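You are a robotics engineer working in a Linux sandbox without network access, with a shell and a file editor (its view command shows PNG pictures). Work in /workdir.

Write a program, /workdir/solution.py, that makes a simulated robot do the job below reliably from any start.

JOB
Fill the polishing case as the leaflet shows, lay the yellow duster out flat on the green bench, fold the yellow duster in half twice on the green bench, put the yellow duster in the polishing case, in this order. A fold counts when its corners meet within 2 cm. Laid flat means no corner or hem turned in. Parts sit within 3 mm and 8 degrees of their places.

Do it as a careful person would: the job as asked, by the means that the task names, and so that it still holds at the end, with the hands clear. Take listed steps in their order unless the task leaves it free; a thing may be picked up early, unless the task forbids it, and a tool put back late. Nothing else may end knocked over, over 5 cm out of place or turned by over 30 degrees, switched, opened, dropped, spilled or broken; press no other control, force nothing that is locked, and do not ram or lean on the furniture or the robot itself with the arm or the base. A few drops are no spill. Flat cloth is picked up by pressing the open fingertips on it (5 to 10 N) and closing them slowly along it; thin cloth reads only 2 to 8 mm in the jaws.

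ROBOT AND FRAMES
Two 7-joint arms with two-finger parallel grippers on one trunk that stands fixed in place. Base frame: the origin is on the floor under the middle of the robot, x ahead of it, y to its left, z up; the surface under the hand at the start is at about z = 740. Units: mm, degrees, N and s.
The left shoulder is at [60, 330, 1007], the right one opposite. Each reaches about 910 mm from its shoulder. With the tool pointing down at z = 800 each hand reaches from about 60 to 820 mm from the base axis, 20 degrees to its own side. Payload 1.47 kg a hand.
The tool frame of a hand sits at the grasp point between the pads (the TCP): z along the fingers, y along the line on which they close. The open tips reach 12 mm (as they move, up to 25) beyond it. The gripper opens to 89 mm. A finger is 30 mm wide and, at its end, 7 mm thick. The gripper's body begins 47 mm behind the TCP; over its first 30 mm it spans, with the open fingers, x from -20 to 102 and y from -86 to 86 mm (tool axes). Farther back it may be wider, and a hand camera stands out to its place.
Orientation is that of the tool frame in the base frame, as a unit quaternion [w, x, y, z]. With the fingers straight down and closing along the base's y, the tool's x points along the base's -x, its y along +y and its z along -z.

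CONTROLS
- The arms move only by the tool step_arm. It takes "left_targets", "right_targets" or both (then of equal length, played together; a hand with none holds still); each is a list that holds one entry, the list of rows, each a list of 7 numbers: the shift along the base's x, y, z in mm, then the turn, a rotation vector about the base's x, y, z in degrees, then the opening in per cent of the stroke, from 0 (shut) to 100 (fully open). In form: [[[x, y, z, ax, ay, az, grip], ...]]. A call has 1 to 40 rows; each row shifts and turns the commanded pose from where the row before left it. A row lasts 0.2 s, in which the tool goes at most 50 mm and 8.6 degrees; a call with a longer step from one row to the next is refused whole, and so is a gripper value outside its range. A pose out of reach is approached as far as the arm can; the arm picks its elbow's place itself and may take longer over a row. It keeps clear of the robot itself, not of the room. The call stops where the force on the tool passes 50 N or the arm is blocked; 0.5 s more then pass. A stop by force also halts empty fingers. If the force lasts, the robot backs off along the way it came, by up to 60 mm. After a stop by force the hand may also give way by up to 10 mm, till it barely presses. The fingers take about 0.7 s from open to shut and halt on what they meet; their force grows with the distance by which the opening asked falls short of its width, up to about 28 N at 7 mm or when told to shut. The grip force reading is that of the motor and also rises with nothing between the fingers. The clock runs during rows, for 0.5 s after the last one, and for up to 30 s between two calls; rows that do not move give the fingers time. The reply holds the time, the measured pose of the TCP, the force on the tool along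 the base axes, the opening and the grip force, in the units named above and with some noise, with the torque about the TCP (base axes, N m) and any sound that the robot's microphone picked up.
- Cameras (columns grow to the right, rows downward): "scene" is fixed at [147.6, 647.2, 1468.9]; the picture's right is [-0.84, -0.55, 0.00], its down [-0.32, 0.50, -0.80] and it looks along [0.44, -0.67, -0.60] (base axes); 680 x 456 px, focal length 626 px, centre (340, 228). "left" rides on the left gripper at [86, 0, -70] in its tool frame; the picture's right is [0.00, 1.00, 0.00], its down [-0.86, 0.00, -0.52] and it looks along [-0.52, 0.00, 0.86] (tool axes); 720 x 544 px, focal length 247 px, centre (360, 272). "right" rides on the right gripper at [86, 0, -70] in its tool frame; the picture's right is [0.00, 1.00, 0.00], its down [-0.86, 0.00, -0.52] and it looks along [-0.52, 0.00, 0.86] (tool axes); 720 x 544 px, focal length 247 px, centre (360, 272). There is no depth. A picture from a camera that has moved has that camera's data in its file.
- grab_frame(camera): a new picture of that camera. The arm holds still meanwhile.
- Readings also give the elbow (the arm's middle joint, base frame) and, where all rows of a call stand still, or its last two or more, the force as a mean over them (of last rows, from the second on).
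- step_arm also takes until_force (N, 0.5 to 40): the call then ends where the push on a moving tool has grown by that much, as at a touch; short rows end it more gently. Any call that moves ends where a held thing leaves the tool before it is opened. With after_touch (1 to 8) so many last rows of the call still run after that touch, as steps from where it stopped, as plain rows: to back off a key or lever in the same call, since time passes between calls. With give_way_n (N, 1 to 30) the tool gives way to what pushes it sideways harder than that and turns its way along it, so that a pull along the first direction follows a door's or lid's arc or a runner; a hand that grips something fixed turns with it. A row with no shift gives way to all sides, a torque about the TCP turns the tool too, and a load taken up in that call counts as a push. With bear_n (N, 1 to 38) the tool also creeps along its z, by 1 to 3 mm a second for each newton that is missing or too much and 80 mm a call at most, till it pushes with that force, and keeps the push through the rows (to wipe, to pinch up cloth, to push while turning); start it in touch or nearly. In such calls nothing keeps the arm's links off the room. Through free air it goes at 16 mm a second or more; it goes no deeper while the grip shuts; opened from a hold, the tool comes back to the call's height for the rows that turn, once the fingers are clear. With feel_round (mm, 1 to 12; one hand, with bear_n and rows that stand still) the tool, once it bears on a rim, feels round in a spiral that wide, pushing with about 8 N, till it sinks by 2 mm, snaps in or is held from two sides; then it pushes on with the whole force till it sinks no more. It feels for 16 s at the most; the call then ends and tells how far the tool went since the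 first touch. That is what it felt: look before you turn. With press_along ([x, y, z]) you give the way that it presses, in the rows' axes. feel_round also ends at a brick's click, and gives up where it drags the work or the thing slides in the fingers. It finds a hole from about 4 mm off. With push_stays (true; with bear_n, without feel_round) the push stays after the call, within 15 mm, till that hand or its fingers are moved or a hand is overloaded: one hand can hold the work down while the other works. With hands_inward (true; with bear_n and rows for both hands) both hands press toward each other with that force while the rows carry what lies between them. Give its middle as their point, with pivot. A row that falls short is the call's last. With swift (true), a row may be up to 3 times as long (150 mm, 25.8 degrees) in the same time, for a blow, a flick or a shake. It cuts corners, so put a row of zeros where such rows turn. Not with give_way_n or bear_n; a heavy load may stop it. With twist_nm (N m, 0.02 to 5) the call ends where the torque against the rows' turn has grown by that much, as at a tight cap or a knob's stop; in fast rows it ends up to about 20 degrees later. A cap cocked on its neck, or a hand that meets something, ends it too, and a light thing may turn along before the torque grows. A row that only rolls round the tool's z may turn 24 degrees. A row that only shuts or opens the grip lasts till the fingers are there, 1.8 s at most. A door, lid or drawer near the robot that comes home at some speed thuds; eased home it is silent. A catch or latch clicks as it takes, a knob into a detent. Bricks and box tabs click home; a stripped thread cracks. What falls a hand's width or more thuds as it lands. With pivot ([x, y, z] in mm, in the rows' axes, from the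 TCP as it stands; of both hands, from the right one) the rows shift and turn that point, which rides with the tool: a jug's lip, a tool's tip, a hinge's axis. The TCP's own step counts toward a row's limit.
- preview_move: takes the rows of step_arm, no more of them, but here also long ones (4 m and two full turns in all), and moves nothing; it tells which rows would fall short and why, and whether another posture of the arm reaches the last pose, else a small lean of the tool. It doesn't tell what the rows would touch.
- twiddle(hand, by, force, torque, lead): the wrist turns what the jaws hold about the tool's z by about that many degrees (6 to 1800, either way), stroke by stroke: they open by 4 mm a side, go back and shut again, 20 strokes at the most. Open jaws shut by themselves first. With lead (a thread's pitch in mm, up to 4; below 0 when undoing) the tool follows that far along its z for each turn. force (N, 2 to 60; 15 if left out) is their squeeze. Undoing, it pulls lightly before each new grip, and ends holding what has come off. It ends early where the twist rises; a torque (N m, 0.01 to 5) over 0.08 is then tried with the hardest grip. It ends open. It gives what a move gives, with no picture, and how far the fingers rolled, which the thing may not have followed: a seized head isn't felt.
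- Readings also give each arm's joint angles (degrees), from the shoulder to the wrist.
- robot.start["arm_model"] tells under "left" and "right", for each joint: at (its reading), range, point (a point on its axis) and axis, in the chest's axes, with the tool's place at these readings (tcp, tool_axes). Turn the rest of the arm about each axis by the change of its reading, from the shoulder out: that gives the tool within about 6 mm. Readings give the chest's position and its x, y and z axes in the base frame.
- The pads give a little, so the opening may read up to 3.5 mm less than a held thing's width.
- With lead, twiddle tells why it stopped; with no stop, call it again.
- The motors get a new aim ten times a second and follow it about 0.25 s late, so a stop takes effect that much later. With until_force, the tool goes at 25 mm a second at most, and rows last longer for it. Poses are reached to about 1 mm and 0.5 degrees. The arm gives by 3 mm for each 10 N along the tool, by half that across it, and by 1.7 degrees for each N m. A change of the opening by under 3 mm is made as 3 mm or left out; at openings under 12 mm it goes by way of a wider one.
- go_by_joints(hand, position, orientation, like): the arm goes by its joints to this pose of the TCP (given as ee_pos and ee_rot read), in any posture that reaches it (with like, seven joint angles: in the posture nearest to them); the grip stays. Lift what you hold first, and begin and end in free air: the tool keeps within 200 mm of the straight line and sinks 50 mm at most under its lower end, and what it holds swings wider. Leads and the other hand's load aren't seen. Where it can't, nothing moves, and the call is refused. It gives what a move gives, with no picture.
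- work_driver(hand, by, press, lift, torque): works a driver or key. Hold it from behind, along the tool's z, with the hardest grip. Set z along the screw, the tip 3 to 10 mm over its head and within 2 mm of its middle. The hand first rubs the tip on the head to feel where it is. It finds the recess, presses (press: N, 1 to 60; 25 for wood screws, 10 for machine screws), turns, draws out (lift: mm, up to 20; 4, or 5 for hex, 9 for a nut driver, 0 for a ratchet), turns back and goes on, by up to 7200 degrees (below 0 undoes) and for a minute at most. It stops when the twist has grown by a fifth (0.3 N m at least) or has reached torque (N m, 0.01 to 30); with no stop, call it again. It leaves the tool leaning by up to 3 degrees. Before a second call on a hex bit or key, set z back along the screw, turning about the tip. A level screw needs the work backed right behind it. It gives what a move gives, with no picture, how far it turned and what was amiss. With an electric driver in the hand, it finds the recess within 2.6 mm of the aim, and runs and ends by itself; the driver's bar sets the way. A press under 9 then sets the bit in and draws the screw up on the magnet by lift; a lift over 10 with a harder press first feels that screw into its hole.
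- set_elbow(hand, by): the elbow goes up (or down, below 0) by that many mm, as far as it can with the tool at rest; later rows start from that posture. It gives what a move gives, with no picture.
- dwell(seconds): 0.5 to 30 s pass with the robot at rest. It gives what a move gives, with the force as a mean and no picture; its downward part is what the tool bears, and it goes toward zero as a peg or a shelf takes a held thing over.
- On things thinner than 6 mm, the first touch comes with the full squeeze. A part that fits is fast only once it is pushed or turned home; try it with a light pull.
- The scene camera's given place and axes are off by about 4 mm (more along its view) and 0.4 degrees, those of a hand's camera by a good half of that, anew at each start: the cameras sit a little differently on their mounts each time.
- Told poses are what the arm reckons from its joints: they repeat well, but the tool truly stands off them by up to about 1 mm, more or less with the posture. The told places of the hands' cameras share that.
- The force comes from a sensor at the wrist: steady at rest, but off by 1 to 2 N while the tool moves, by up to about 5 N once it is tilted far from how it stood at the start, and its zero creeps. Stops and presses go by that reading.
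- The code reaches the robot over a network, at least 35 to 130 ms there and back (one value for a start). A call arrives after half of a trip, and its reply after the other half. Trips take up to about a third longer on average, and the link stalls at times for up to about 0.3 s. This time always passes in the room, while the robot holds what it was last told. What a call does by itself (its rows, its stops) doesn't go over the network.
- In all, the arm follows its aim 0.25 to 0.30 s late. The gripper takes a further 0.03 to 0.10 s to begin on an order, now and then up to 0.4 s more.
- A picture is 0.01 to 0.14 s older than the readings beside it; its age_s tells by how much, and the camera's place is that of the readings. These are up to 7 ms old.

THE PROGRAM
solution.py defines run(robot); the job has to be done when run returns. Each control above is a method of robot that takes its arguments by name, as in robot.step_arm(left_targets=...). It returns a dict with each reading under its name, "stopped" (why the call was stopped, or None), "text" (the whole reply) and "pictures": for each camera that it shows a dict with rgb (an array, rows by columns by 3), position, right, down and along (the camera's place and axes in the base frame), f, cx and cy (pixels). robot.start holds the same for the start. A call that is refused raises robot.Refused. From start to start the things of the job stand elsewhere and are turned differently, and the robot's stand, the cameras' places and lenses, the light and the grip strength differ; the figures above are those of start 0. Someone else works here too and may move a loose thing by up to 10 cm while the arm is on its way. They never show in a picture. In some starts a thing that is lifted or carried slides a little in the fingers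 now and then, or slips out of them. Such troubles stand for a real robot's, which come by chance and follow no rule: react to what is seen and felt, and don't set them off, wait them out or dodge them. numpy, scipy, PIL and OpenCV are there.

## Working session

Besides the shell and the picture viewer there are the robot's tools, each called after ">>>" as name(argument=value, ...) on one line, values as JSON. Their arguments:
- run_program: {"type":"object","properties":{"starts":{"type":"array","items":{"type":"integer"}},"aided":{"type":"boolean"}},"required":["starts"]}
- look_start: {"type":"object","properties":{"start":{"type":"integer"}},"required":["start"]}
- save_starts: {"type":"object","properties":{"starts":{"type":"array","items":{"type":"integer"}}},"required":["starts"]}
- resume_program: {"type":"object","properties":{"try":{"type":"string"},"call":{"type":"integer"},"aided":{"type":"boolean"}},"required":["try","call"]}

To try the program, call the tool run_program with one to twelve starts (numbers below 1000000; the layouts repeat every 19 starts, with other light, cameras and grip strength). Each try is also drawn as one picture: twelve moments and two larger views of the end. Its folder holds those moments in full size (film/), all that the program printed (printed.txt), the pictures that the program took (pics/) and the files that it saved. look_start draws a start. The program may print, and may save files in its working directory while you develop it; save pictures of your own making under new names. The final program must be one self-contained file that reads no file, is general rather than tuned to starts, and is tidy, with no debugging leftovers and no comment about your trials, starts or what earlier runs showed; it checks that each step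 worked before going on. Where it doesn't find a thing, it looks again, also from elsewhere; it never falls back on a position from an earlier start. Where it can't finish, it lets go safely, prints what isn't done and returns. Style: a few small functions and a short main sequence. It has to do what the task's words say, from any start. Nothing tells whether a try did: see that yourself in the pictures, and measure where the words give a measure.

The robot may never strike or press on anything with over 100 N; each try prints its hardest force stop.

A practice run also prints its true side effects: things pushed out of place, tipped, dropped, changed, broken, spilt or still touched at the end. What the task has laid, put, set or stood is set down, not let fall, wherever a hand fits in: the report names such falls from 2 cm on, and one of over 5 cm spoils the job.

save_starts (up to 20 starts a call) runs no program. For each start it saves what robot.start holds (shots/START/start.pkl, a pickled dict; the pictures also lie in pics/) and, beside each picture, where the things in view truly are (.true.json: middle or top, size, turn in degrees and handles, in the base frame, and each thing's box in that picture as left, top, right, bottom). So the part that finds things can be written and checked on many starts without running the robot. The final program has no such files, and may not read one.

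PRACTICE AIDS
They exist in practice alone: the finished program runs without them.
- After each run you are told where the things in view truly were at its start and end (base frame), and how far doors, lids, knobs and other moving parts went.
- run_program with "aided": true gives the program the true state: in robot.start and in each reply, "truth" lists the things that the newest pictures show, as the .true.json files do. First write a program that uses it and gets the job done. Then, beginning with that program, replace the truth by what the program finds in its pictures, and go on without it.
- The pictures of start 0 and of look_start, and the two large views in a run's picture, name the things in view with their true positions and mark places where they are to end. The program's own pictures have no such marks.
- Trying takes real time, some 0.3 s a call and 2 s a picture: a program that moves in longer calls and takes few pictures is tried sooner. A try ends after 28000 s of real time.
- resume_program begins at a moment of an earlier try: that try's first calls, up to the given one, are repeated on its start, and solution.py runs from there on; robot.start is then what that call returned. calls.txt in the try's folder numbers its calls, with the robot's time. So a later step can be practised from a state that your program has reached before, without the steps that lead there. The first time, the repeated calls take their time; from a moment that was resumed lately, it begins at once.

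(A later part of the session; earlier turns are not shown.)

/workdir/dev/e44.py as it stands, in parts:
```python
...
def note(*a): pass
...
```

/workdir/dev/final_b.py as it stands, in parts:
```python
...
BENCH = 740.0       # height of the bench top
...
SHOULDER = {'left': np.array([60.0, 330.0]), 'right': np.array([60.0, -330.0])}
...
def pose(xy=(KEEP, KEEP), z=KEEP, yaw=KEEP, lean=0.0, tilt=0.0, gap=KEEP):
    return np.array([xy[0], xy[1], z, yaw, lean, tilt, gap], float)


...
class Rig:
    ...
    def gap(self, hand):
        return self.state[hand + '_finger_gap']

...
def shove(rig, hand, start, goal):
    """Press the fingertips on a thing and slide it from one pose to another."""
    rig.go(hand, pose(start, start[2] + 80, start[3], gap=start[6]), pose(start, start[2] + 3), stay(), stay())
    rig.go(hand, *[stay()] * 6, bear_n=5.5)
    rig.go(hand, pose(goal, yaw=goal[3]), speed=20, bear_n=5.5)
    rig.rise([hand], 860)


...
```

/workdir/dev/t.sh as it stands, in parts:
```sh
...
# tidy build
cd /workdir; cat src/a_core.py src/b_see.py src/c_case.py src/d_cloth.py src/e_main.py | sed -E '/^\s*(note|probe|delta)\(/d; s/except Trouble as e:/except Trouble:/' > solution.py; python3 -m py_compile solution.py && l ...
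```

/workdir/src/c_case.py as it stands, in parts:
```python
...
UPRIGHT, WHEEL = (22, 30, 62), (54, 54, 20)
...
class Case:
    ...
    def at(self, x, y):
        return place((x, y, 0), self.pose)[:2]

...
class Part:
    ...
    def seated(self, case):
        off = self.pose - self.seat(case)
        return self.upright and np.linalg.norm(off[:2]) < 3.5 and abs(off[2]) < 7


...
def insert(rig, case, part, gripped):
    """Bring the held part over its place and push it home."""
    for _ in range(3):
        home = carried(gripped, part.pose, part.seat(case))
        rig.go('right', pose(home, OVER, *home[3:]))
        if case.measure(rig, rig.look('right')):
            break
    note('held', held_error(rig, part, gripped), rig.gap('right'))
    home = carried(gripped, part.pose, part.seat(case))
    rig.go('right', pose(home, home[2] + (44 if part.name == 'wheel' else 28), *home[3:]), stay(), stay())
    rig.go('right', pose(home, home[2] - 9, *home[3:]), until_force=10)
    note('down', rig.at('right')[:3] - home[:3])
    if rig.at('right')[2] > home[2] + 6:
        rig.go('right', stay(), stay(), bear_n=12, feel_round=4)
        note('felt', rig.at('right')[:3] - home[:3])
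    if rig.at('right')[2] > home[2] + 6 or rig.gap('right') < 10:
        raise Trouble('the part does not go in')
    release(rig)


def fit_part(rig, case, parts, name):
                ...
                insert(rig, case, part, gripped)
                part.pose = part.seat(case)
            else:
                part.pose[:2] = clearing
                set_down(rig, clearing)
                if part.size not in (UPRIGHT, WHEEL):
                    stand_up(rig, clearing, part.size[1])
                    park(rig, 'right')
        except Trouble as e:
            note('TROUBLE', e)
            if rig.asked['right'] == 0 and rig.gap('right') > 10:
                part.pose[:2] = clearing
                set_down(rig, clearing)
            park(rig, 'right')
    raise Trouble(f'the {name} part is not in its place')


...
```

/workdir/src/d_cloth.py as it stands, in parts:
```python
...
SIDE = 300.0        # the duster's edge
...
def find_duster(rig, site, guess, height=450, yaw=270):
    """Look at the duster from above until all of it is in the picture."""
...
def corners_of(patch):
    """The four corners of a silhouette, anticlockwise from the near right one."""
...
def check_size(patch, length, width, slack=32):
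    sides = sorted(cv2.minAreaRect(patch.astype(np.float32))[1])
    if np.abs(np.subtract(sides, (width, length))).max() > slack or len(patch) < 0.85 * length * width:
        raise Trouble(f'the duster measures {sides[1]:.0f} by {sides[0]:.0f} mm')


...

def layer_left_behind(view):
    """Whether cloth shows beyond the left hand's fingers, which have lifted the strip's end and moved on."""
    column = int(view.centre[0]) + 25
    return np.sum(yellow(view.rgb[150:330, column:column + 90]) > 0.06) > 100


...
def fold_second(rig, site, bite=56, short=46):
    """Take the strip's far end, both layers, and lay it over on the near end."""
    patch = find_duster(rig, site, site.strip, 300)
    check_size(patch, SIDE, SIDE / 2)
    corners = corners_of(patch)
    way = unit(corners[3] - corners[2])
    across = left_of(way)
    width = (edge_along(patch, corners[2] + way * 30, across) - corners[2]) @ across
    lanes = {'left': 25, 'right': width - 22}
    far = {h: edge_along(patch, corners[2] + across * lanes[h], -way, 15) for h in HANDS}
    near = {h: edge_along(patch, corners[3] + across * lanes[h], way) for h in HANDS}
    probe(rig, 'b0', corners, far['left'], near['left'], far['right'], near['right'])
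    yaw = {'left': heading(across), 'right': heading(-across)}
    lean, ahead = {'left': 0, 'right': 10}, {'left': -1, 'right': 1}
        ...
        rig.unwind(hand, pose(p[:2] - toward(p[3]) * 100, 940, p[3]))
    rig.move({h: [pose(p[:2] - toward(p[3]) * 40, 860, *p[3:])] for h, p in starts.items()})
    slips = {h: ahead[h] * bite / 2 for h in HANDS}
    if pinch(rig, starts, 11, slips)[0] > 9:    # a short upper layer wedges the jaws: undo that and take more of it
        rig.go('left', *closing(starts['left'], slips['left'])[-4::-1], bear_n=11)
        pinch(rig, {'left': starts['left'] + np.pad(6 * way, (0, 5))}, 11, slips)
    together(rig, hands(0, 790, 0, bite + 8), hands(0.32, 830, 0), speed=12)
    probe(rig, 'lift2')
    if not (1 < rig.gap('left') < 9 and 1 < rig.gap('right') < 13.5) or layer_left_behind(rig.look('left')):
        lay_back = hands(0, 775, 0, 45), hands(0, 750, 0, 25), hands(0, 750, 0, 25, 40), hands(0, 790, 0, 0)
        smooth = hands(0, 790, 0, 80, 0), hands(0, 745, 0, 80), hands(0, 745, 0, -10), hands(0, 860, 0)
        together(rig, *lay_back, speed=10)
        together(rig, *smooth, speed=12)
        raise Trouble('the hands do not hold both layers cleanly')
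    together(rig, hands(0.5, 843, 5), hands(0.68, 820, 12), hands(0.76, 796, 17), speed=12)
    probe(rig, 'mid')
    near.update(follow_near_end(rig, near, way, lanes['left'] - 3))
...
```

View /workdir/dev/a.png

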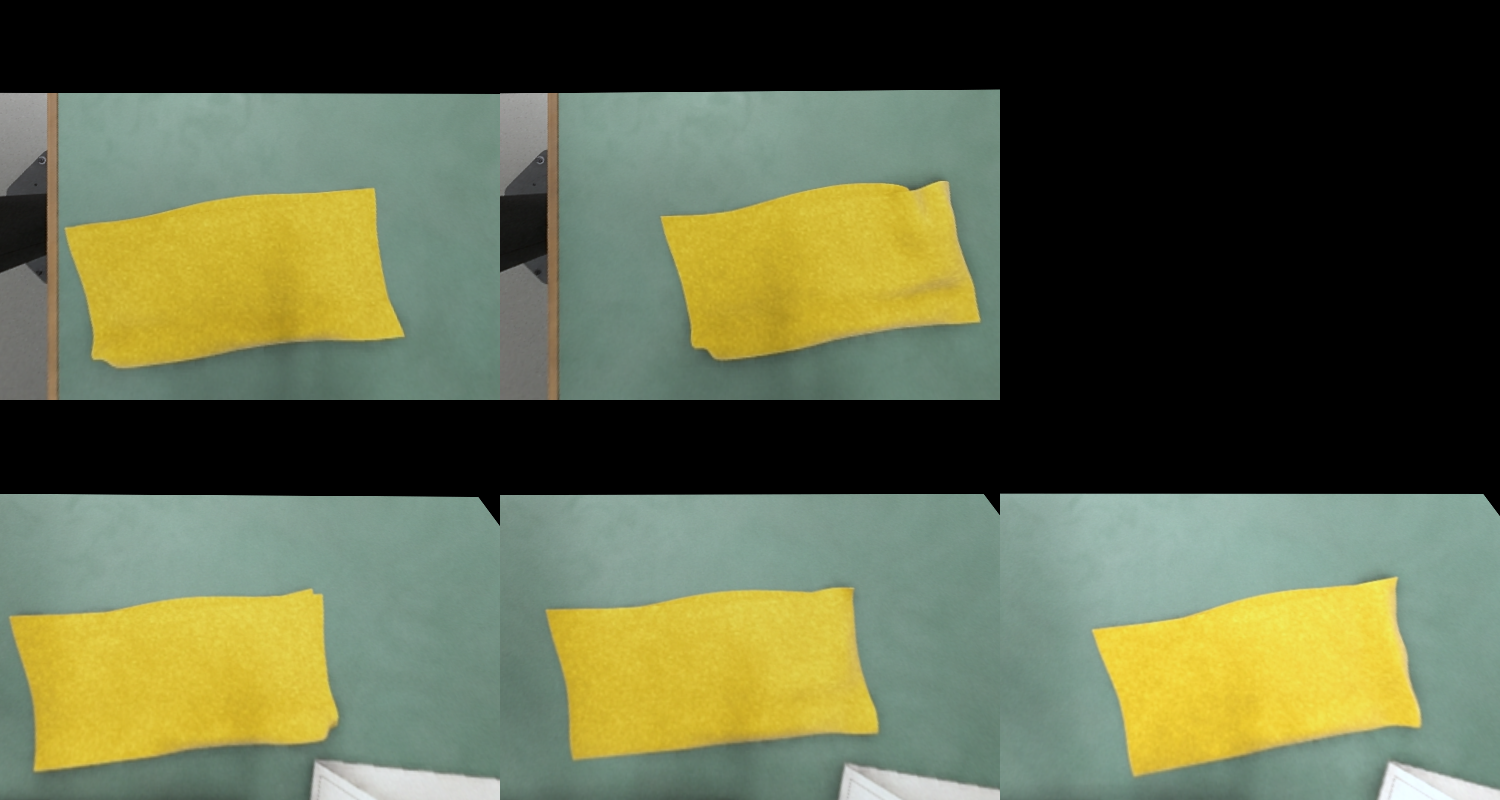

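```bash
cd /workdir; python3 - <<'E'
import re
def sub(f,a,b,n=1):
    s=open(f).read(); assert s.count(a)==n,(f,a,s.count(a)); open(f,'w').write(s.replace(a,b))
sub('src/c_case.py',"np.linalg.norm(off[:2]) < 3.5 and abs(off[2]) < 7","np.linalg.norm(off[:2]) < 3.5 and abs(off[2]) < (7 if self.size == WHEEL else 12.5)")
sub('src/c_case.py',"""    if rig.at('right')[2] > home[2] + 6 or rig.gap('right') < 10:""","""    if rig.at('right')[2] > home[2] + 9 or rig.gap('right') < 10:""")
sub('src/d_cloth.py','''def layer_left_behind(view):''','''def find_strip(rig, site):
    """The silhouette of the duster folded once. Beyond the right hand's reach, it is first drawn back."""
    patch = find_duster(rig, site, site.strip, 300)
    if np.linalg.norm(corners_of(patch)[1] - SHOULDER['right']) > 750:
        end = patch[patch[:, 0] < patch[:, 0].min() + 80].mean(0)
        stray = np.array([patch[:, 0].mean() - site.strip[0], 0])
        shove(rig, 'left', pose(end, BENCH, 180, gap=70), pose(end - stray, yaw=180))
        patch = find_duster(rig, site, site.strip, 300)
    check_size(patch, SIDE, SIDE / 2)
    return patch


def layer_left_behind(view):''')
sub('src/d_cloth.py','''    patch = find_duster(rig, site, site.strip, 300)
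    check_size(patch, SIDE, SIDE / 2)
    corners = corners_of(patch)
''','''    patch = find_strip(rig, site)
    corners = corners_of(patch)
''')
sub('src/d_cloth.py',"rig.gap('right') < 13.5","rig.gap('right') < 14.5")
sub('src/e_main.py',"""        except Trouble as e:
            note('TROUBLE', e)
""","""        except (Trouble, rig.robot.Refused) as e:
            note('TROUBLE', e)
""")
sub('dev/t.sh',"s/except Trouble as e:/except Trouble:/","s/(except .*) as e:/\\1:/")
E
dev/t.sh; diff dev/final_b.py solution.py; awk 'length>120' solution.py
```

```text
runs/213_start381
387c387
<         return self.upright and np.linalg.norm(off[:2]) < 3.5 and abs(off[2]) < 7
---
>         return self.upright and np.linalg.norm(off[:2]) < 3.5 and abs(off[2]) < (7 if self.size == WHEEL else 12.5)
521c521
<     if rig.at('right')[2] > home[2] + 6 or rig.gap('right') < 10:
---
>     if rig.at('right')[2] > home[2] + 9 or rig.gap('right') < 10:
749a750,761
> def find_strip(rig, site):
>     """The silhouette of the duster folded once. Beyond the right hand's reach, it is first drawn back."""
>     patch = find_duster(rig, site, site.strip, 300)
>     if np.linalg.norm(corners_of(patch)[1] - SHOULDER['right']) > 750:
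>         end = patch[patch[:, 0] < patch[:, 0].min() + 80].mean(0)
>         stray = np.array([patch[:, 0].mean() - site.strip[0], 0])
>         shove(rig, 'left', pose(end, BENCH, 180, gap=70), pose(end - stray, yaw=180))
>         patch = find_duster(rig, site, site.strip, 300)
>     check_size(patch, SIDE, SIDE / 2)
>     return patch
> 
> 
770,771c782
<     patch = find_duster(rig, site, site.strip, 300)
<     check_size(patch, SIDE, SIDE / 2)
---
>     patch = find_strip(rig, site)
797c808
<     if not (1 < rig.gap('left') < 9 and 1 < rig.gap('right') < 13.5) or layer_left_behind(rig.look('left')):
---
>     if not (1 < rig.gap('left') < 9 and 1 < rig.gap('right') < 14.5) or layer_left_behind(rig.look('left')):
914c925
<         except Trouble:
---
>         except (Trouble, rig.robot.Refused):
```

```bash
cd /workdir; python3 - <<'E'
def sub(f,a,b,n=1):
    s=open(f).read(); assert s.count(a)==n,(f,a,s.count(a)); open(f,'w').write(s.replace(a,b))
sub('src/d_cloth.py','''    if np.linalg.norm(corners_of(patch)[1] - SHOULDER['right']) > 750:
        end = patch[patch[:, 0] < patch[:, 0].min() + 80].mean(0)
        stray = np.array([patch[:, 0].mean() - site.strip[0], 0])
        shove(rig, 'left', pose(end, BENCH, 180, gap=70), pose(end - stray, yaw=180))
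''','''    stray = patch[:, 0].mean() - site.strip[0]
    if stray > 20 and np.linalg.norm(corners_of(patch)[1] - SHOULDER['right']) > 740:
        end = patch[patch[:, 0] < patch[:, 0].min() + 80].mean(0)
        shove(rig, 'left', pose(end, BENCH, 180, gap=70), pose(end - (stray, 0), yaw=180))
''')
sub('src/d_cloth.py','Beyond the right hand\'s reach, it is first drawn back.','One that has strayed out of reach is first drawn back.')
E
dev/t.sh; awk 'length>120' solution.py; cp solution.py dev/final_c.py; mkdir -p dev/src_c; cp src/* dev/src_c/; grep -n "def find_strip" -A 12 solution.py
```

```text
runs/213_start381
750:def find_strip(rig, site):
751-    """The silhouette of the duster folded once. One that has strayed out of reach is first drawn back."""
752-    patch = find_duster(rig, site, site.strip, 300)
753-    stray = patch[:, 0].mean() - site.strip[0]
754-    if stray > 20 and np.linalg.norm(corners_of(patch)[1] - SHOULDER['right']) > 740:
755-        end = patch[patch[:, 0] < patch[:, 0].min() + 80].mean(0)
756-        shove(rig, 'left', pose(end, BENCH, 180, gap=70), pose(end - (stray, 0), yaw=180))
757-        patch = find_duster(rig, site, site.strip, 300)
758-    check_size(patch, SIDE, SIDE / 2)
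759-    return patch
760-
761-
762-def layer_left_behind(view):
```

>>> run_program(starts=[382,383,384,385,386,387,388,389,390,391])

```text
start 382: the program ran to its end; ended at 532 s after 319 calls; force stops 0; side effects: none; picture: runs/214_start382/film.png
truly, at the start (base frame, mm): white compound bar middle [389.0, -290.0, 783.0], turned 0.0 degrees; red compound bar middle [366.0, -218.0, 783.0], turned 150.0 degrees; blue compound bar middle [371.0, -341.0, 783.0], turned 42.0 degrees; hard buffing wheel middle [327.0, -404.0, 758.0], turned 8.0 degrees; yellow duster middle [691.0, 271.0, 753.0], its own corners [[583.0, 189.0, 741.0], [800.0, 207.0, 741.0], [786.0, 363.0, 741.0], [585.0, 349.0, 741.0]], 39% lying open; green bench top [695.0, -192.0, 740.0], turned -90.0 degrees; polishing case top [534.0, -217.0, 758.0], turned -90.0 degrees; polishing board middle [492.0, -265.0, 746.0], turned -90.0 degrees; polishing case middle [534.0, -265.0, 779.0], turned -90.0 degrees
truly, at the end (base frame, mm): white compound bar middle [457.0, -363.0, 805.0], turned -90.0 degrees; red compound bar middle [497.0, -362.0, 805.0], turned 90.0 degrees; blue compound bar middle [537.0, -363.0, 805.0], turned 90.0 degrees; hard buffing wheel middle [596.0, -362.0, 784.0], turned 45.0 degrees; yellow duster middle [540.0, -214.0, 765.0], its own corners [[458.0, -151.0, 759.0], [469.0, -156.0, 758.0], [472.0, -151.0, 763.0], [465.0, -149.0, 763.0]], 26% lying open; green bench top [695.0, -192.0, 740.0], turned -90.0 degrees; polishing case top [534.0, -217.0, 758.0], turned -90.0 degrees; polishing case middle [534.0, -265.0, 779.0], turned -90.0 degrees; polishing board middle [492.0, -265.0, 746.0], turned -90.0 degrees; red tape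 gun middle [694.0, 579.0, 769.0], turned 10.0 degrees
truly, parts that move: brown carton back bottom flap turns from 90 (shut) to 0 (open) degrees: 0 at the start, 0 to 0 on the way, 0 at the end; brown carton back wall turns from 90 (shut) to 0 (open) degrees: 178 at the start, 178 to 178 on the way, 178 at the end

start 383: the program ran to its end; ended at 495 s after 295 calls; force stops 0; side effects: none; picture: runs/214_start383/film.png
truly, at the start (base frame, mm): white compound bar middle [306.0, -245.0, 783.0], turned 136.0 degrees; red compound bar middle [339.0, -62.0, 783.0], turned -1.0 degrees; blue compound bar middle [295.0, -202.0, 783.0], turned -176.0 degrees; hard buffing wheel middle [306.0, -356.0, 762.0], turned 94.0 degrees; yellow duster middle [582.0, 388.0, 753.0], its own corners [[479.0, 299.0, 741.0], [695.0, 329.0, 741.0], [672.0, 485.0, 741.0], [472.0, 459.0, 741.0]], 40% lying open; green bench top [645.0, -142.0, 740.0], turned -90.0 degrees; polishing case top [484.0, -167.0, 758.0], turned -90.0 degrees; polishing board middle [442.0, -215.0, 746.0], turned -90.0 degrees; polishing case middle [484.0, -215.0, 779.0], turned -90.0 degrees
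truly, at the end (base frame, mm): white compound bar middle [408.0, -313.0, 805.0], turned 90.0 degrees; red compound bar middle [448.0, -312.0, 805.0], turned -90.0 degrees; blue compound bar middle [488.0, -313.0, 805.0], turned 90.0 degrees; hard buffing wheel middle [546.0, -313.0, 784.0], turned 102.0 degrees; yellow duster middle [484.0, -167.0, 765.0], its own corners [[407.0, -102.0, 759.0], [416.0, -115.0, 759.0], [413.0, -103.0, 762.0], [410.0, -102.0, 761.0]], 28% lying open; green bench top [645.0, -142.0, 740.0], turned -90.0 degrees; polishing case top [484.0, -167.0, 758.0], turned -90.0 degrees; polishing case middle [484.0, -215.0, 779.0], turned -90.0 degrees; polishing board middle [442.0, -215.0, 746.0], turned -90.0 degrees; red tape gun middle [644.0, 629.0, 769.0], turned 10.0 degrees
truly, parts that move: brown carton back bottom flap turns from 90 (shut) to 0 (open) degrees: 0 at the start, 0 to 0 on the way, 0 at the end; brown carton back wall turns from 90 (shut) to 0 (open) degrees: 178 at the start, 178 to 178 on the way, 178 at the end

start 384: the program ran to its end; ended at 517 s after 292 calls; force stops 0; side effects: none; picture: runs/214_start384/film.png
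truly, at the start (base frame, mm): white compound bar middle [398.0, -209.0, 783.0], turned -22.0 degrees; red compound bar middle [407.0, -101.0, 783.0], turned 65.0 degrees; blue compound bar middle [426.0, -266.0, 783.0], turned -4.0 degrees; hard buffing wheel middle [404.0, -334.0, 762.0], turned -163.0 degrees; yellow duster middle [706.0, 368.0, 753.0], its own corners [[589.0, 299.0, 741.0], [807.0, 291.0, 741.0], [812.0, 448.0, 741.0], [611.0, 458.0, 741.0]], 39% lying open; green bench top [745.0, -142.0, 740.0], turned -90.0 degrees; polishing case top [584.0, -167.0, 758.0], turned -90.0 degrees; polishing board middle [542.0, -215.0, 746.0], turned -90.0 degrees; polishing case middle [584.0, -215.0, 779.0], turned -90.0 degrees
truly, at the end (base frame, mm): white compound bar middle [509.0, -312.0, 805.0], turned -90.0 degrees; blue compound bar middle [589.0, -312.0, 805.0], turned -89.0 degrees; hard buffing wheel middle [646.0, -311.0, 784.0], turned -158.0 degrees; yellow duster middle [588.0, -168.0, 762.0], its own corners [[512.0, -96.0, 759.0], [524.0, -97.0, 759.0], [519.0, -99.0, 762.0], [514.0, -98.0, 760.0]], 27% lying open; green bench top [745.0, -142.0, 740.0], turned -90.0 degrees; polishing case top [584.0, -166.0, 758.0], turned -90.0 degrees; polishing case middle [584.0, -214.0, 779.0], turned -90.0 degrees

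start 385: the program ran to its end; ended at 507 s after 297 calls; force stops 0; side effects: none; picture: runs/214_start385/film.png
truly, at the start (base frame, mm): white compound bar middle [340.0, -250.0, 783.0], turned -78.0 degrees; red compound bar middle [324.0, -108.0, 783.0], turned -90.0 degrees; blue compound bar middle [334.0, -201.0, 783.0], turned -146.0 degrees; hard buffing wheel middle [298.0, -312.0, 762.0], turned 99.0 degrees; yellow duster middle [607.0, 356.0, 753.0], its own corners [[511.0, 260.0, 741.0], [724.0, 306.0, 741.0], [690.0, 459.0, 741.0], [493.0, 420.0, 741.0]], 40% lying open; green bench top [645.0, -92.0, 740.0], turned -90.0 degrees; polishing case top [484.0, -117.0, 758.0], turned -90.0 degrees; polishing case middle [484.0, -165.0, 779.0], turned -90.0 degrees; polishing board middle [442.0, -165.0, 746.0], turned -90.0 degrees; polishing leaflet middle [756.0, -65.0, 873.0], turned -88.0 degrees
truly, at the end (base frame, mm): white compound bar middle [408.0, -263.0, 805.0], turned -90.0 degrees; red compound bar middle [448.0, -263.0, 805.0], turned -90.0 degrees; blue compound bar middle [488.0, -263.0, 805.0], turned -90.0 degrees; hard buffing wheel middle [546.0, -263.0, 784.0], turned 97.0 degrees; yellow duster middle [489.0, -113.0, 762.0], its own corners [[421.0, -35.0, 759.0], [431.0, -40.0, 759.0], [415.0, -48.0, 762.0], [413.0, -44.0, 761.0]], 27% lying open; green bench top [645.0, -92.0, 740.0], turned -90.0 degrees; polishing case top [484.0, -117.0, 758.0], turned -90.0 degrees; polishing case middle [484.0, -165.0, 779.0], turned -90.0 degrees

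start 386: the program ran to its end; ended at 587 s after 343 calls; force stops 0; side effects: none; picture: runs/214_start386/film.png
truly, at the start (base frame, mm): white compound bar middle [315.0, -63.0, 783.0], turned -171.0 degrees; red compound bar middle [292.0, -115.0, 783.0], turned -5.0 degrees; blue compound bar middle [342.0, -275.0, 783.0], turned -145.0 degrees; hard buffing wheel middle [313.0, -385.0, 759.0], turned -111.0 degrees; yellow duster middle [638.0, 332.0, 753.0], its own corners [[510.0, 289.0, 741.0], [721.0, 237.0, 741.0], [758.0, 389.0, 741.0], [563.0, 440.0, 741.0]], 40% lying open; green bench top [645.0, -142.0, 740.0], turned -90.0 degrees; polishing case top [484.0, -167.0, 758.0], turned -90.0 degrees; polishing case middle [484.0, -215.0, 779.0], turned -90.0 degrees; polishing board middle [442.0, -215.0, 746.0], turned -90.0 degrees; polishing leaflet middle [763.0, -80.0, 873.0], turned -96.0 degrees
truly, at the end (base frame, mm): white compound bar middle [409.0, -313.0, 805.0], turned 90.0 degrees; red compound bar middle [449.0, -312.0, 805.0], turned -90.0 degrees; blue compound bar middle [488.0, -312.0, 805.0], turned -90.0 degrees; hard buffing wheel middle [547.0, -312.0, 784.0], turned 9.0 degrees; yellow duster middle [486.0, -162.0, 763.0], its own corners [[428.0, -93.0, 759.0], [436.0, -100.0, 759.0], [411.0, -98.0, 782.0], [408.0, -89.0, 759.0]], 29% lying open; green bench top [645.0, -142.0, 740.0], turned -90.0 degrees; polishing case top [484.0, -167.0, 758.0], turned -90.0 degrees; polishing case middle [484.0, -215.0, 779.0], turned -90.0 degrees; polishing board middle [442.0, -215.0, 746.0], turned -90.0 degrees; red tape gun middle [644.0, 629.0, 769.0], turned 10.0 degrees

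start 387: the program ran to its end; ended at 509 s after 296 calls; force stops 0; side effects: none; picture: runs/214_start387/film.png
truly, at the start (base frame, mm): white compound bar middle [397.0, -202.0, 783.0], turned 176.0 degrees; red compound bar middle [410.0, -279.0, 783.0], turned -64.0 degrees; blue compound bar middle [393.0, -362.0, 783.0], turned -172.0 degrees; hard buffing wheel middle [398.0, -419.0, 762.0], turned -7.0 degrees; yellow duster middle [734.0, 222.0, 753.0], its own corners [[621.0, 147.0, 741.0], [839.0, 150.0, 741.0], [836.0, 307.0, 741.0], [635.0, 307.0, 741.0]], 39% lying open; green bench top [745.0, -242.0, 740.0], turned -90.0 degrees; polishing case top [584.0, -267.0, 758.0], turned -90.0 degrees; polishing case middle [584.0, -315.0, 779.0], turned -90.0 degrees; polishing board middle [542.0, -315.0, 746.0], turned -90.0 degrees; polishing leaflet middle [872.0, -292.0, 873.0], turned -103.0 degrees
truly, at the end (base frame, mm): white compound bar middle [509.0, -413.0, 805.0], turned 90.0 degrees; red compound bar middle [549.0, -413.0, 805.0], turned -90.0 degrees; blue compound bar middle [589.0, -413.0, 805.0], turned -90.0 degrees; hard buffing wheel middle [646.0, -413.0, 784.0], turned 2.0 degrees; yellow duster middle [582.0, -266.0, 761.0], its own corners [[511.0, -190.0, 760.0], [520.0, -196.0, 759.0], [517.0, -195.0, 763.0], [512.0, -192.0, 763.0]], 28% lying open; green bench top [745.0, -242.0, 740.0], turned -90.0 degrees; polishing case top [585.0, -267.0, 758.0], turned -90.0 degrees; polishing case middle [585.0, -315.0, 779.0], turned -90.0 degrees; polishing board middle [542.0, -315.0, 746.0], turned -90.0 degrees

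start 388: the program ran to its end; ended at 681 s after 392 calls; force stops 0; side effects: none; picture: runs/214_start388/film.png
truly, at the start (base frame, mm): white compound bar middle [330.0, -94.0, 771.0], turned -107.0 degrees; red compound bar middle [389.0, -179.0, 783.0], turned 99.0 degrees; blue compound bar middle [386.0, -483.0, 751.0], turned -168.0 degrees; hard buffing wheel middle [325.0, -301.0, 757.0], turned 22.0 degrees; yellow duster middle [606.0, 318.0, 753.0], its own corners [[489.0, 249.0, 741.0], [706.0, 240.0, 741.0], [712.0, 397.0, 741.0], [511.0, 408.0, 741.0]], 40% lying open; green bench top [695.0, -192.0, 740.0], turned -90.0 degrees; polishing case top [534.0, -217.0, 758.0], turned -90.0 degrees; polishing board middle [492.0, -265.0, 746.0], turned -90.0 degrees; polishing case middle [534.0, -265.0, 779.0], turned -90.0 degrees
truly, at the end (base frame, mm): white compound bar middle [472.0, -366.0, 805.0], turned -94.0 degrees; red compound bar middle [512.0, -369.0, 805.0], turned 86.0 degrees; blue compound bar middle [552.0, -372.0, 805.0], turned -94.0 degrees; hard buffing wheel middle [609.0, -377.0, 784.0], turned 62.0 degrees; yellow duster middle [562.0, -226.0, 761.0], its own corners [[500.0, -150.0, 760.0], [509.0, -155.0, 758.0], [501.0, -155.0, 763.0], [490.0, -145.0, 761.0]], 29% lying open; green bench top [695.0, -192.0, 740.0], turned -90.0 degrees; polishing case top [558.0, -226.0, 758.0], turned -94.0 degrees; polishing case middle [555.0, -274.0, 779.0], turned -94.0 degrees; polishing board middle [510.0, -271.0, 746.0], turned -93.0 degrees; red tape gun middle [694.0, 579.0, 769.0], turned 10.0 degrees
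truly, parts that move: brown carton back bottom flap turns from 90 (shut) to 0 (open) degrees: 0 at the start, 0 to 0 on the way, 0 at the end

start 389: the program ran to its end; ended at 477 s after 291 calls; force stops 0; side effects: none; picture: runs/214_start389/film.png
truly, at the start (base frame, mm): white compound bar middle [448.0, -257.0, 783.0], turned -87.0 degrees; red compound bar middle [393.0, -157.0, 783.0], turned -35.0 degrees; blue compound bar middle [405.0, -292.0, 783.0], turned -54.0 degrees; hard buffing wheel middle [395.0, -387.0, 762.0], turned -78.0 degrees; yellow duster middle [701.0, 299.0, 753.0], its own corners [[593.0, 216.0, 741.0], [810.0, 234.0, 741.0], [796.0, 390.0, 741.0], [596.0, 377.0, 741.0]], 40% lying open; green bench top [745.0, -192.0, 740.0], turned -90.0 degrees; polishing case top [584.0, -217.0, 758.0], turned -90.0 degrees; polishing board middle [542.0, -265.0, 746.0], turned -90.0 degrees; polishing case middle [584.0, -265.0, 779.0], turned -90.0 degrees
truly, at the end (base frame, mm): white compound bar middle [508.0, -362.0, 805.0], turned -90.0 degrees; red compound bar middle [548.0, -362.0, 805.0], turned -90.0 degrees; blue compound bar middle [588.0, -363.0, 805.0], turned -90.0 degrees; hard buffing wheel middle [646.0, -362.0, 784.0], turned -72.0 degrees; yellow duster middle [584.0, -213.0, 762.0], its own corners [[515.0, -141.0, 759.0], [524.0, -144.0, 759.0], [511.0, -141.0, 762.0], [511.0, -141.0, 761.0]], 26% lying open; green bench top [745.0, -192.0, 740.0], turned -90.0 degrees; polishing case top [584.0, -217.0, 758.0], turned -90.0 degrees; polishing case middle [584.0, -265.0, 779.0], turned -90.0 degrees; polishing board middle [542.0, -265.0, 746.0], turned -90.0 degrees

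start 390: the program ran to its end; ended at 477 s after 287 calls; force stops 0; side effects: none; picture: runs/214_start390/film.png
truly, at the start (base frame, mm): white compound bar middle [389.0, -192.0, 783.0], turned 29.0 degrees; red compound bar middle [354.0, -256.0, 783.0], turned 15.0 degrees; blue compound bar middle [380.0, -301.0, 783.0], turned 96.0 degrees; hard buffing wheel middle [382.0, -417.0, 762.0], turned -64.0 degrees; yellow duster middle [710.0, 309.0, 753.0], its own corners [[599.0, 231.0, 741.0], [816.0, 241.0, 741.0], [808.0, 397.0, 741.0], [607.0, 391.0, 741.0]], 39% lying open; green bench top [695.0, -192.0, 740.0], turned -90.0 degrees; polishing case top [534.0, -217.0, 758.0], turned -90.0 degrees; polishing case middle [534.0, -265.0, 779.0], turned -90.0 degrees; polishing board middle [492.0, -265.0, 746.0], turned -90.0 degrees; polishing leaflet middle [807.0, -256.0, 873.0], turned -90.0 degrees
truly, at the end (base frame, mm): white compound bar middle [459.0, -362.0, 805.0], turned 90.0 degrees; red compound bar middle [499.0, -362.0, 805.0], turned 90.0 degrees; blue compound bar middle [539.0, -362.0, 805.0], turned 90.0 degrees; hard buffing wheel middle [596.0, -362.0, 784.0], turned -49.0 degrees; yellow duster middle [536.0, -212.0, 762.0], its own corners [[461.0, -145.0, 759.0], [473.0, -145.0, 758.0], [467.0, -144.0, 765.0], [462.0, -139.0, 759.0]], 29% lying open; green bench top [695.0, -192.0, 740.0], turned -90.0 degrees; polishing case top [534.0, -217.0, 758.0], turned -90.0 degrees; polishing case middle [534.0, -265.0, 779.0], turned -90.0 degrees; polishing board middle [492.0, -265.0, 746.0], turned -90.0 degrees; red tape gun middle [694.0, 579.0, 769.0], turned 10.0 degrees

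start 391: the program ran to its end; ended at 481 s after 296 calls; force stops 0; side effects: none; picture: runs/214_start391/film.png
truly, at the start (base frame, mm): white compound bar middle [357.0, -161.0, 783.0], turned 160.0 degrees; red compound bar middle [380.0, -300.0, 783.0], turned 72.0 degrees; blue compound bar middle [348.0, -207.0, 783.0], turned 34.0 degrees; hard buffing wheel middle [377.0, -453.0, 762.0], turned 164.0 degrees; yellow duster middle [657.0, 249.0, 753.0], its own corners [[525.0, 217.0, 741.0], [731.0, 146.0, 741.0], [781.0, 294.0, 741.0], [591.0, 363.0, 741.0]], 41% lying open; green bench top [695.0, -242.0, 740.0], turned -90.0 degrees; polishing case top [534.0, -267.0, 758.0], turned -90.0 degrees; polishing board middle [492.0, -315.0, 746.0], turned -90.0 degrees; polishing case middle [534.0, -315.0, 779.0], turned -90.0 degrees
truly, at the end (base frame, mm): white compound bar middle [459.0, -413.0, 805.0], turned 90.0 degrees; red compound bar middle [498.0, -413.0, 805.0], turned 90.0 degrees; blue compound bar middle [538.0, -413.0, 805.0], turned 90.0 degrees; hard buffing wheel middle [596.0, -413.0, 784.0], turned -171.0 degrees; yellow duster middle [538.0, -263.0, 763.0], its own corners [[459.0, -189.0, 759.0], [464.0, -203.0, 759.0], [479.0, -194.0, 763.0], [468.0, -192.0, 765.0]], 27% lying open; green bench top [695.0, -242.0, 740.0], turned -90.0 degrees; polishing case top [534.0, -267.0, 758.0], turned -90.0 degrees; polishing case middle [535.0, -315.0, 779.0], turned -90.0 degrees; polishing board middle [492.0, -315.0, 746.0], turned -90.0 degrees; red tape gun middle [694.0, 529.0, 769.0], turned 10.0 degrees
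```

```bash
cd /workdir; ls runs/214_start386; cat runs/214_start3*/printed.txt; python3 dev/e45.py 214_386 214_391 214_388 214_385 214_387
```

```text
calls.txt
film
film.png
pics
printed.txt
solution.py
```

View /workdir/dev/a.png

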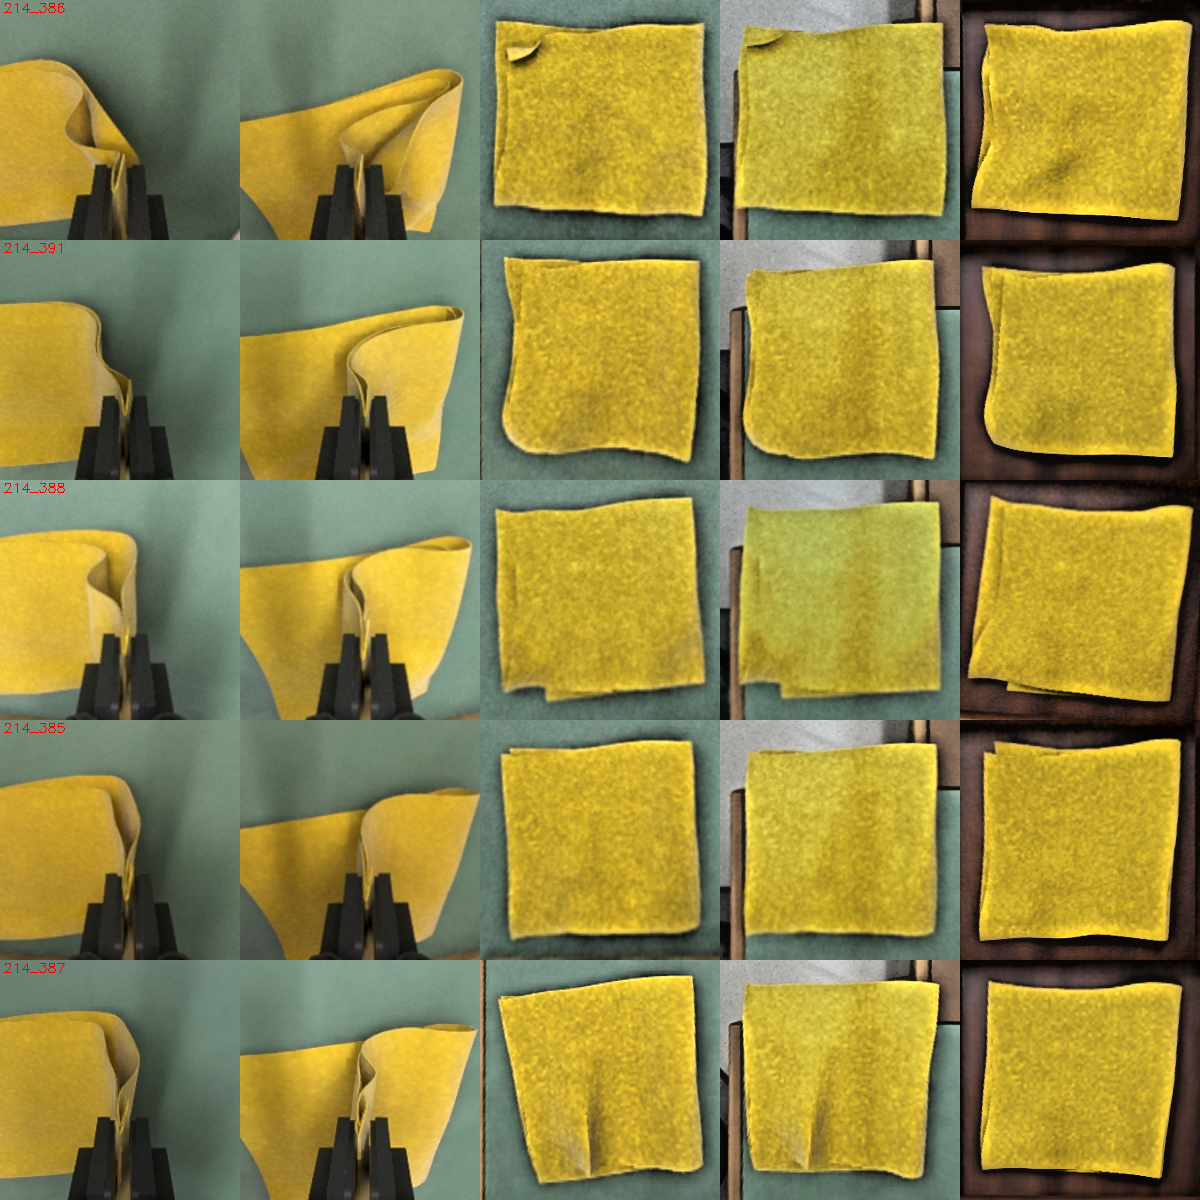

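```bash
cd /workdir; cat dev/e47.py; cat dev/e46.py | head -50; cat dev/hook.py; cat dev/x_full.py; cat dev/x_v.py; cat dev/wrap.py
```

```text
import json,numpy as np,cv2,sys,glob,pickle
exec(''.join(open('src/%s.py'%n).read() for n in ('a_core','b_see','c_case','d_cloth')))
def V(f):
    j=json.load(open(f.replace('.png','.json'))); j['rgb']=cv2.imread(f)[...,::-1]
    return View(j)
U={343:[[521,-235],[532,-239],[534,-238],[526,-238]],344:[[465,-134],[479,-136],[464,-143],[462,-140]],348:[[408,-84],[418,-89],[420,-96],[414,-86]],349:[[512,-193],[523,-198],[514,-195],[509,-192]],350:[[485,-136],[493,-144],[501,-148],[497,-144]],351:[[508,-144],[517,-149],[515,-149],[515,-141]],352:[[462,-140],[472,-142],[467,-154],[462,-147]],346:[[506,-98],[516,-102],[511,-98],[509,-97]],
353:[[463,-194],[473,-196],[471,-204],[468,-204]],354:[[458,-45],[467,-49],[466,-47],[462,-45]],355:[[508,-150],[518,-157],[518,-148],[512,-147]],356:[[410,-99],[422,-100],[417,-102],[412,-100]],357:[[459,-194],[469,-195],[470,-195],[463,-193]],358:[[357,-136],[369,-140],[372,-152],[367,-148]],359:[[407,-94],[419,-97],[415,-95],[413,-92]],360:[[418,-32],[426,-33],[417,-41],[414,-39]],361:[[464,-139],[473,-141],[470,-148],[465,-147]],362:[[515,-230],[522,-239],[537,-236],[533,-230]],364:[[418,-84],[427,-90],[416,-89],[414,-89]],365:[[520,-85],[532,-91],[521,-97],[525,-91]]}
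R=[]
for d in sorted(glob.glob('runs/20[567]_*')+glob.glob('runs/212_*')):
    s=int(d[-3:]); c=U.get(s)
    if c is None:
        try: c=[p for p in map(json.loads,open(d+'/probes.txt')) if p[0]=='case'][-1][1]
        except Exception: continue
    c=np.array(c,float)[:,:2]
    fs=sorted(f for f in glob.glob(d+'/pics/*.png') if '/000_' not in f)
    J=[json.load(open(f.replace('.png','.json'))) for f in fs]
    i=[i for i,(f,j) in enumerate(zip(fs,J)) if 'right' in f and j['position'][2]<880 and j['along'][1]>0.6 and abs(j['right'][2])>0.2][-1]
    k=[m for m in range(i) if 'left' in fs[m] and J[m]['position'][2]>1000][-1]
    patch,_=duster_patch(V(fs[k]),(200,-110),(900,400)); corners=corners_of(patch)
    way = unit(corners[3] - corners[2]); across = left_of(way)
    width = (edge_along(patch, corners[2] + way * 30, across) - corners[2]) @ across
    lanes = {'left': 25, 'right': width - 22}
    far = {h: edge_along(patch, corners[2] + across * lanes[h], -way, 15) for h in HANDS}
    near = {h: edge_along(patch, corners[3] + across * lanes[h], way) for h in HANDS}
    seen = {h: duster_patch(V(f), near[h] - 70, near[h] + 70)[0] for h,f in zip(HANDS,(fs[i-1],fs[i]))}
    side = (edge_along(seen['left'], near['left'] - way * 15, -across) - near['left']) @ across + 25
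    on = [(edge_along(seen[h], near[h], way) - near[h]) @ way for h in HANDS]
    L=[np.linalg.norm(far[h]-near[h]) for h in HANDS]
    e=c[2:].mean(0)-c[:2].mean(0)
    gain={'205':1,'206':1.4}.get(d[5:8],1.3); bias=3*(d[5:8] in('207','212'))
    R.append([s,gain,bias,*on,side,*L,width,heading(-way),*e]); print(d[5:8],s,np.round(R[-1][3:],1).tolist())
pickle.dump(R,open('dev/e47.pkl','wb'))
import json,numpy as np,glob,sys
def f(v): return '%3d,%3d'%tuple(np.round(v[:2]))
A=[]
for d in sorted(sum((glob.glob('runs/%s_*'%r) for r in sys.argv[1:]),[])):
    Pr={}
    for l in open(d+'/probes.txt'):
        p=json.loads(l); Pr[p[0]]=p
    if 'case' not in Pr: continue
    C={k:np.array(p[1]) for k,p in Pr.items()}
    ks=[k for k in ('pat','F2','shut','laid','open','case') if k in C]
    print(d[-3:],' | '.join('%s T1 %s B2 %s T2 %s'%(k,f(C[k][0]-C[k][1]),f(C[k][2]-C[k][1]),f(C[k][3]-C[k][1])) for k in ks[1:]),'z',C['laid'][:,2].round().tolist(),'B1-hand',(C['laid'][1]-np.array(Pr['laid'][2][:3])).round().tolist())
    A.append([[C[k][i]-C[k][1] for i in (0,2,3)] for k in ks])
A=np.array(A); 
for i,k in enumerate(ks): print(k,A[:,i,:,:2].mean(0).round(1).tolist(),A[:,i,:,:2].std(0).round(1).tolist())
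D=A[:,-1]-A[:,1]; print('d',D[...,:2].mean(0).round(1).tolist(),D[...,:2].std(0).round(1).tolist())

import os, re
TRUTH = {}
NAMES = {'blue': 'blue compound bar', 'red': 'red compound bar', 'white': 'white compound bar', 'wheel': 'hard buffing wheel'}
def fmt(a):
    if isinstance(a, np.ndarray): return str([round(float(v), 1) for v in a.ravel() if not np.isnan(v)])
    if isinstance(a, tuple): return ' '.join(map(fmt, a))
    if isinstance(a, (float, np.floating)): return '%.2f' % a
    return str(a)
QUIET = ()
def note(*a):
    line = ' '.join(map(fmt, a))
    open('notes.txt', 'a').write(line + '\n')
    if a[0] in LOUD: print(line)
LOUD = ('TROUBLE',)
class Spy:
    def __init__(s, r): s.r = r
    def __getattr__(s, k): return getattr(s.r, k)
    n = 0
    def step_arm(s, **kw):
        rep = s.r.step_arm(**kw)
        import inspect as I
        names = [f.function for f in I.stack(0)[2:7] if f.function not in ('move', 'go', 'play', 'together', 'press', 'rise')]
        open('joints.txt', 'a').write('%.0f %s %s\n' % (rep['time_s'], names[0], ' | '.join('%s g%.1f f%.1f %s' % (np.round(rep[h + '_ee_pos']).astype(int).tolist(), rep[h + '_finger_gap'], rep[h + '_force'][2], np.round(rep[h + '_joint angles']).astype(int).tolist()) for h in HANDS).replace(',', '') + ' ' + str(rep['stopped'] or '')))
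        return rep
    def grab_frame(s, **kw):
        rep = s.r.grab_frame(**kw)
        for t in rep.get('truth', []): TRUTH[t['name'], 'top' in t] = t
        return rep
def truth(name):
    t = TRUTH.get((NAMES[name], False))
    return np.full(3, np.nan) if t is None else np.array([*t['centre'][:2], t['foot_top_z'][1]])
def TC(): return np.array(TRUTH['yellow duster', False]['own_corners'], float)
def tc(tag, patch=None):
    if ('yellow duster', False) not in TRUTH: return
    c = TC(); sp = max(np.linalg.norm(a - b) for a in c for b in c)
    log(tag)
    if tag in ('flat', 'F1'): return
    if tag == 'flat': s = 'seen-true %s area %.2f' % ((corners_of(patch) - c[:, :2]).round().astype(int).tolist(), len(patch) / 9e4)
    elif tag.startswith('fold1'):
        e = unit((c[2] + c[3] - c[0] - c[1])[:2]); f = lambda v: (round(v[:2] @ e), round(v[:2] @ left_of(e)))
        s = 'B-T %s %s %.0f' % (f(c[1] - c[0]), f(c[2] - c[3]), np.linalg.norm(c[3] - c[0]))
    else: s = '[%.0f] %s' % (sp, rel(c))
    print(tag, s, end='; ')
RUN, START = map(int, re.search(r'(\d+)_start(\d+)', os.getcwd()).groups())
def report(rig, e):
    note('TROUBLE', e); print('TROUBLE', e, [rig.at(h).round().astype(int).tolist() for h in HANDS], [l[60:] for l in rig.state['text'].split('\n') if 'reach' in l])
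P = dict()
AIDED = [False]
def rel(c): return ' '.join('%d,%d' % tuple(v[:2].round()) + ('^%d' % v[2] if abs(v[2]) > 8 else '') for v in c[[0, 2, 3]] - c[1])
import json
def log(tag, *more):
    open('probes.txt', 'a').write(json.dumps([tag, TC().tolist(), *[np.asarray(m).round(1).tolist() for m in more]]) + '\n')
def probe(rig, tag, *more):
    if not AIDED[0] or tag in ('pinch',): return
    rig.robot.grab_frame(camera='left'); log(tag, rig.at('left'), rig.at('right'), [rig.gap('left'), rig.gap('right')], *more)
LAST = [None]
def delta(rig, tag):
    if not AIDED[0]: return
    rig.robot.grab_frame(camera='right'); c = TC(); d = np.vstack([c[[0, 3, 2]] - c[1], c[1]])[:, :2]
    if tag: print(tag, '%.1f %.1f' % (rig.gap('left'), rig.gap('right')), '|'.join('%d,%d' % tuple(v) for v in (d - LAST[0]).round()), end='; ')
    LAST[0] = d
def joints(rig, tag):
    note('joints', tag, *[np.array(rig.state[h + '_joint angles']).round() for h in HANDS])
def held_error(rig, part, gripped):
    t = TRUTH.get((NAMES[part.name], False))
    return t and (np.array(t['centre']) - place((0, 0, part.size[2] / 2), carried(part.pose, gripped, rig.at('right'))), t['tilt'])
_run = run
def run(robot):
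    AIDED[0] = 'truth' in robot.start
    _run(Spy(robot))
P.update([dict(h=10, tilt=60, **{'in': 3}), dict(h=18, tilt=45, **{'in': 6})][START % 2])
_probe = probe
def probe(rig, tag, *more):
    if tag in ('shut', 'laid'): _probe(rig, tag, *more)
_run = run
def run(robot):
    AIDED[0] = 'truth' in robot.start
    _run(Spy(robot))
def wrap(name, after):
    f = globals()[name]
    def g(*a, **k):
        try: r = f(*a, **k)
        except Trouble as e:
            print('TROUBLE in', name, e); raise
        after(r, *a); return r
    globals()[name] = g


wrap('measure_flat', lambda r, *a: len(r) > 6e4 and tc('flat', r))
_cs = check_size
def check_size(patch, length, width):
    tc('F1' if length > width else 'F2'); _cs(patch, length, width)
_ci = check_in_case
def check_in_case(rig, case):
    try: _ci(rig, case)
    finally: tc('case')
```

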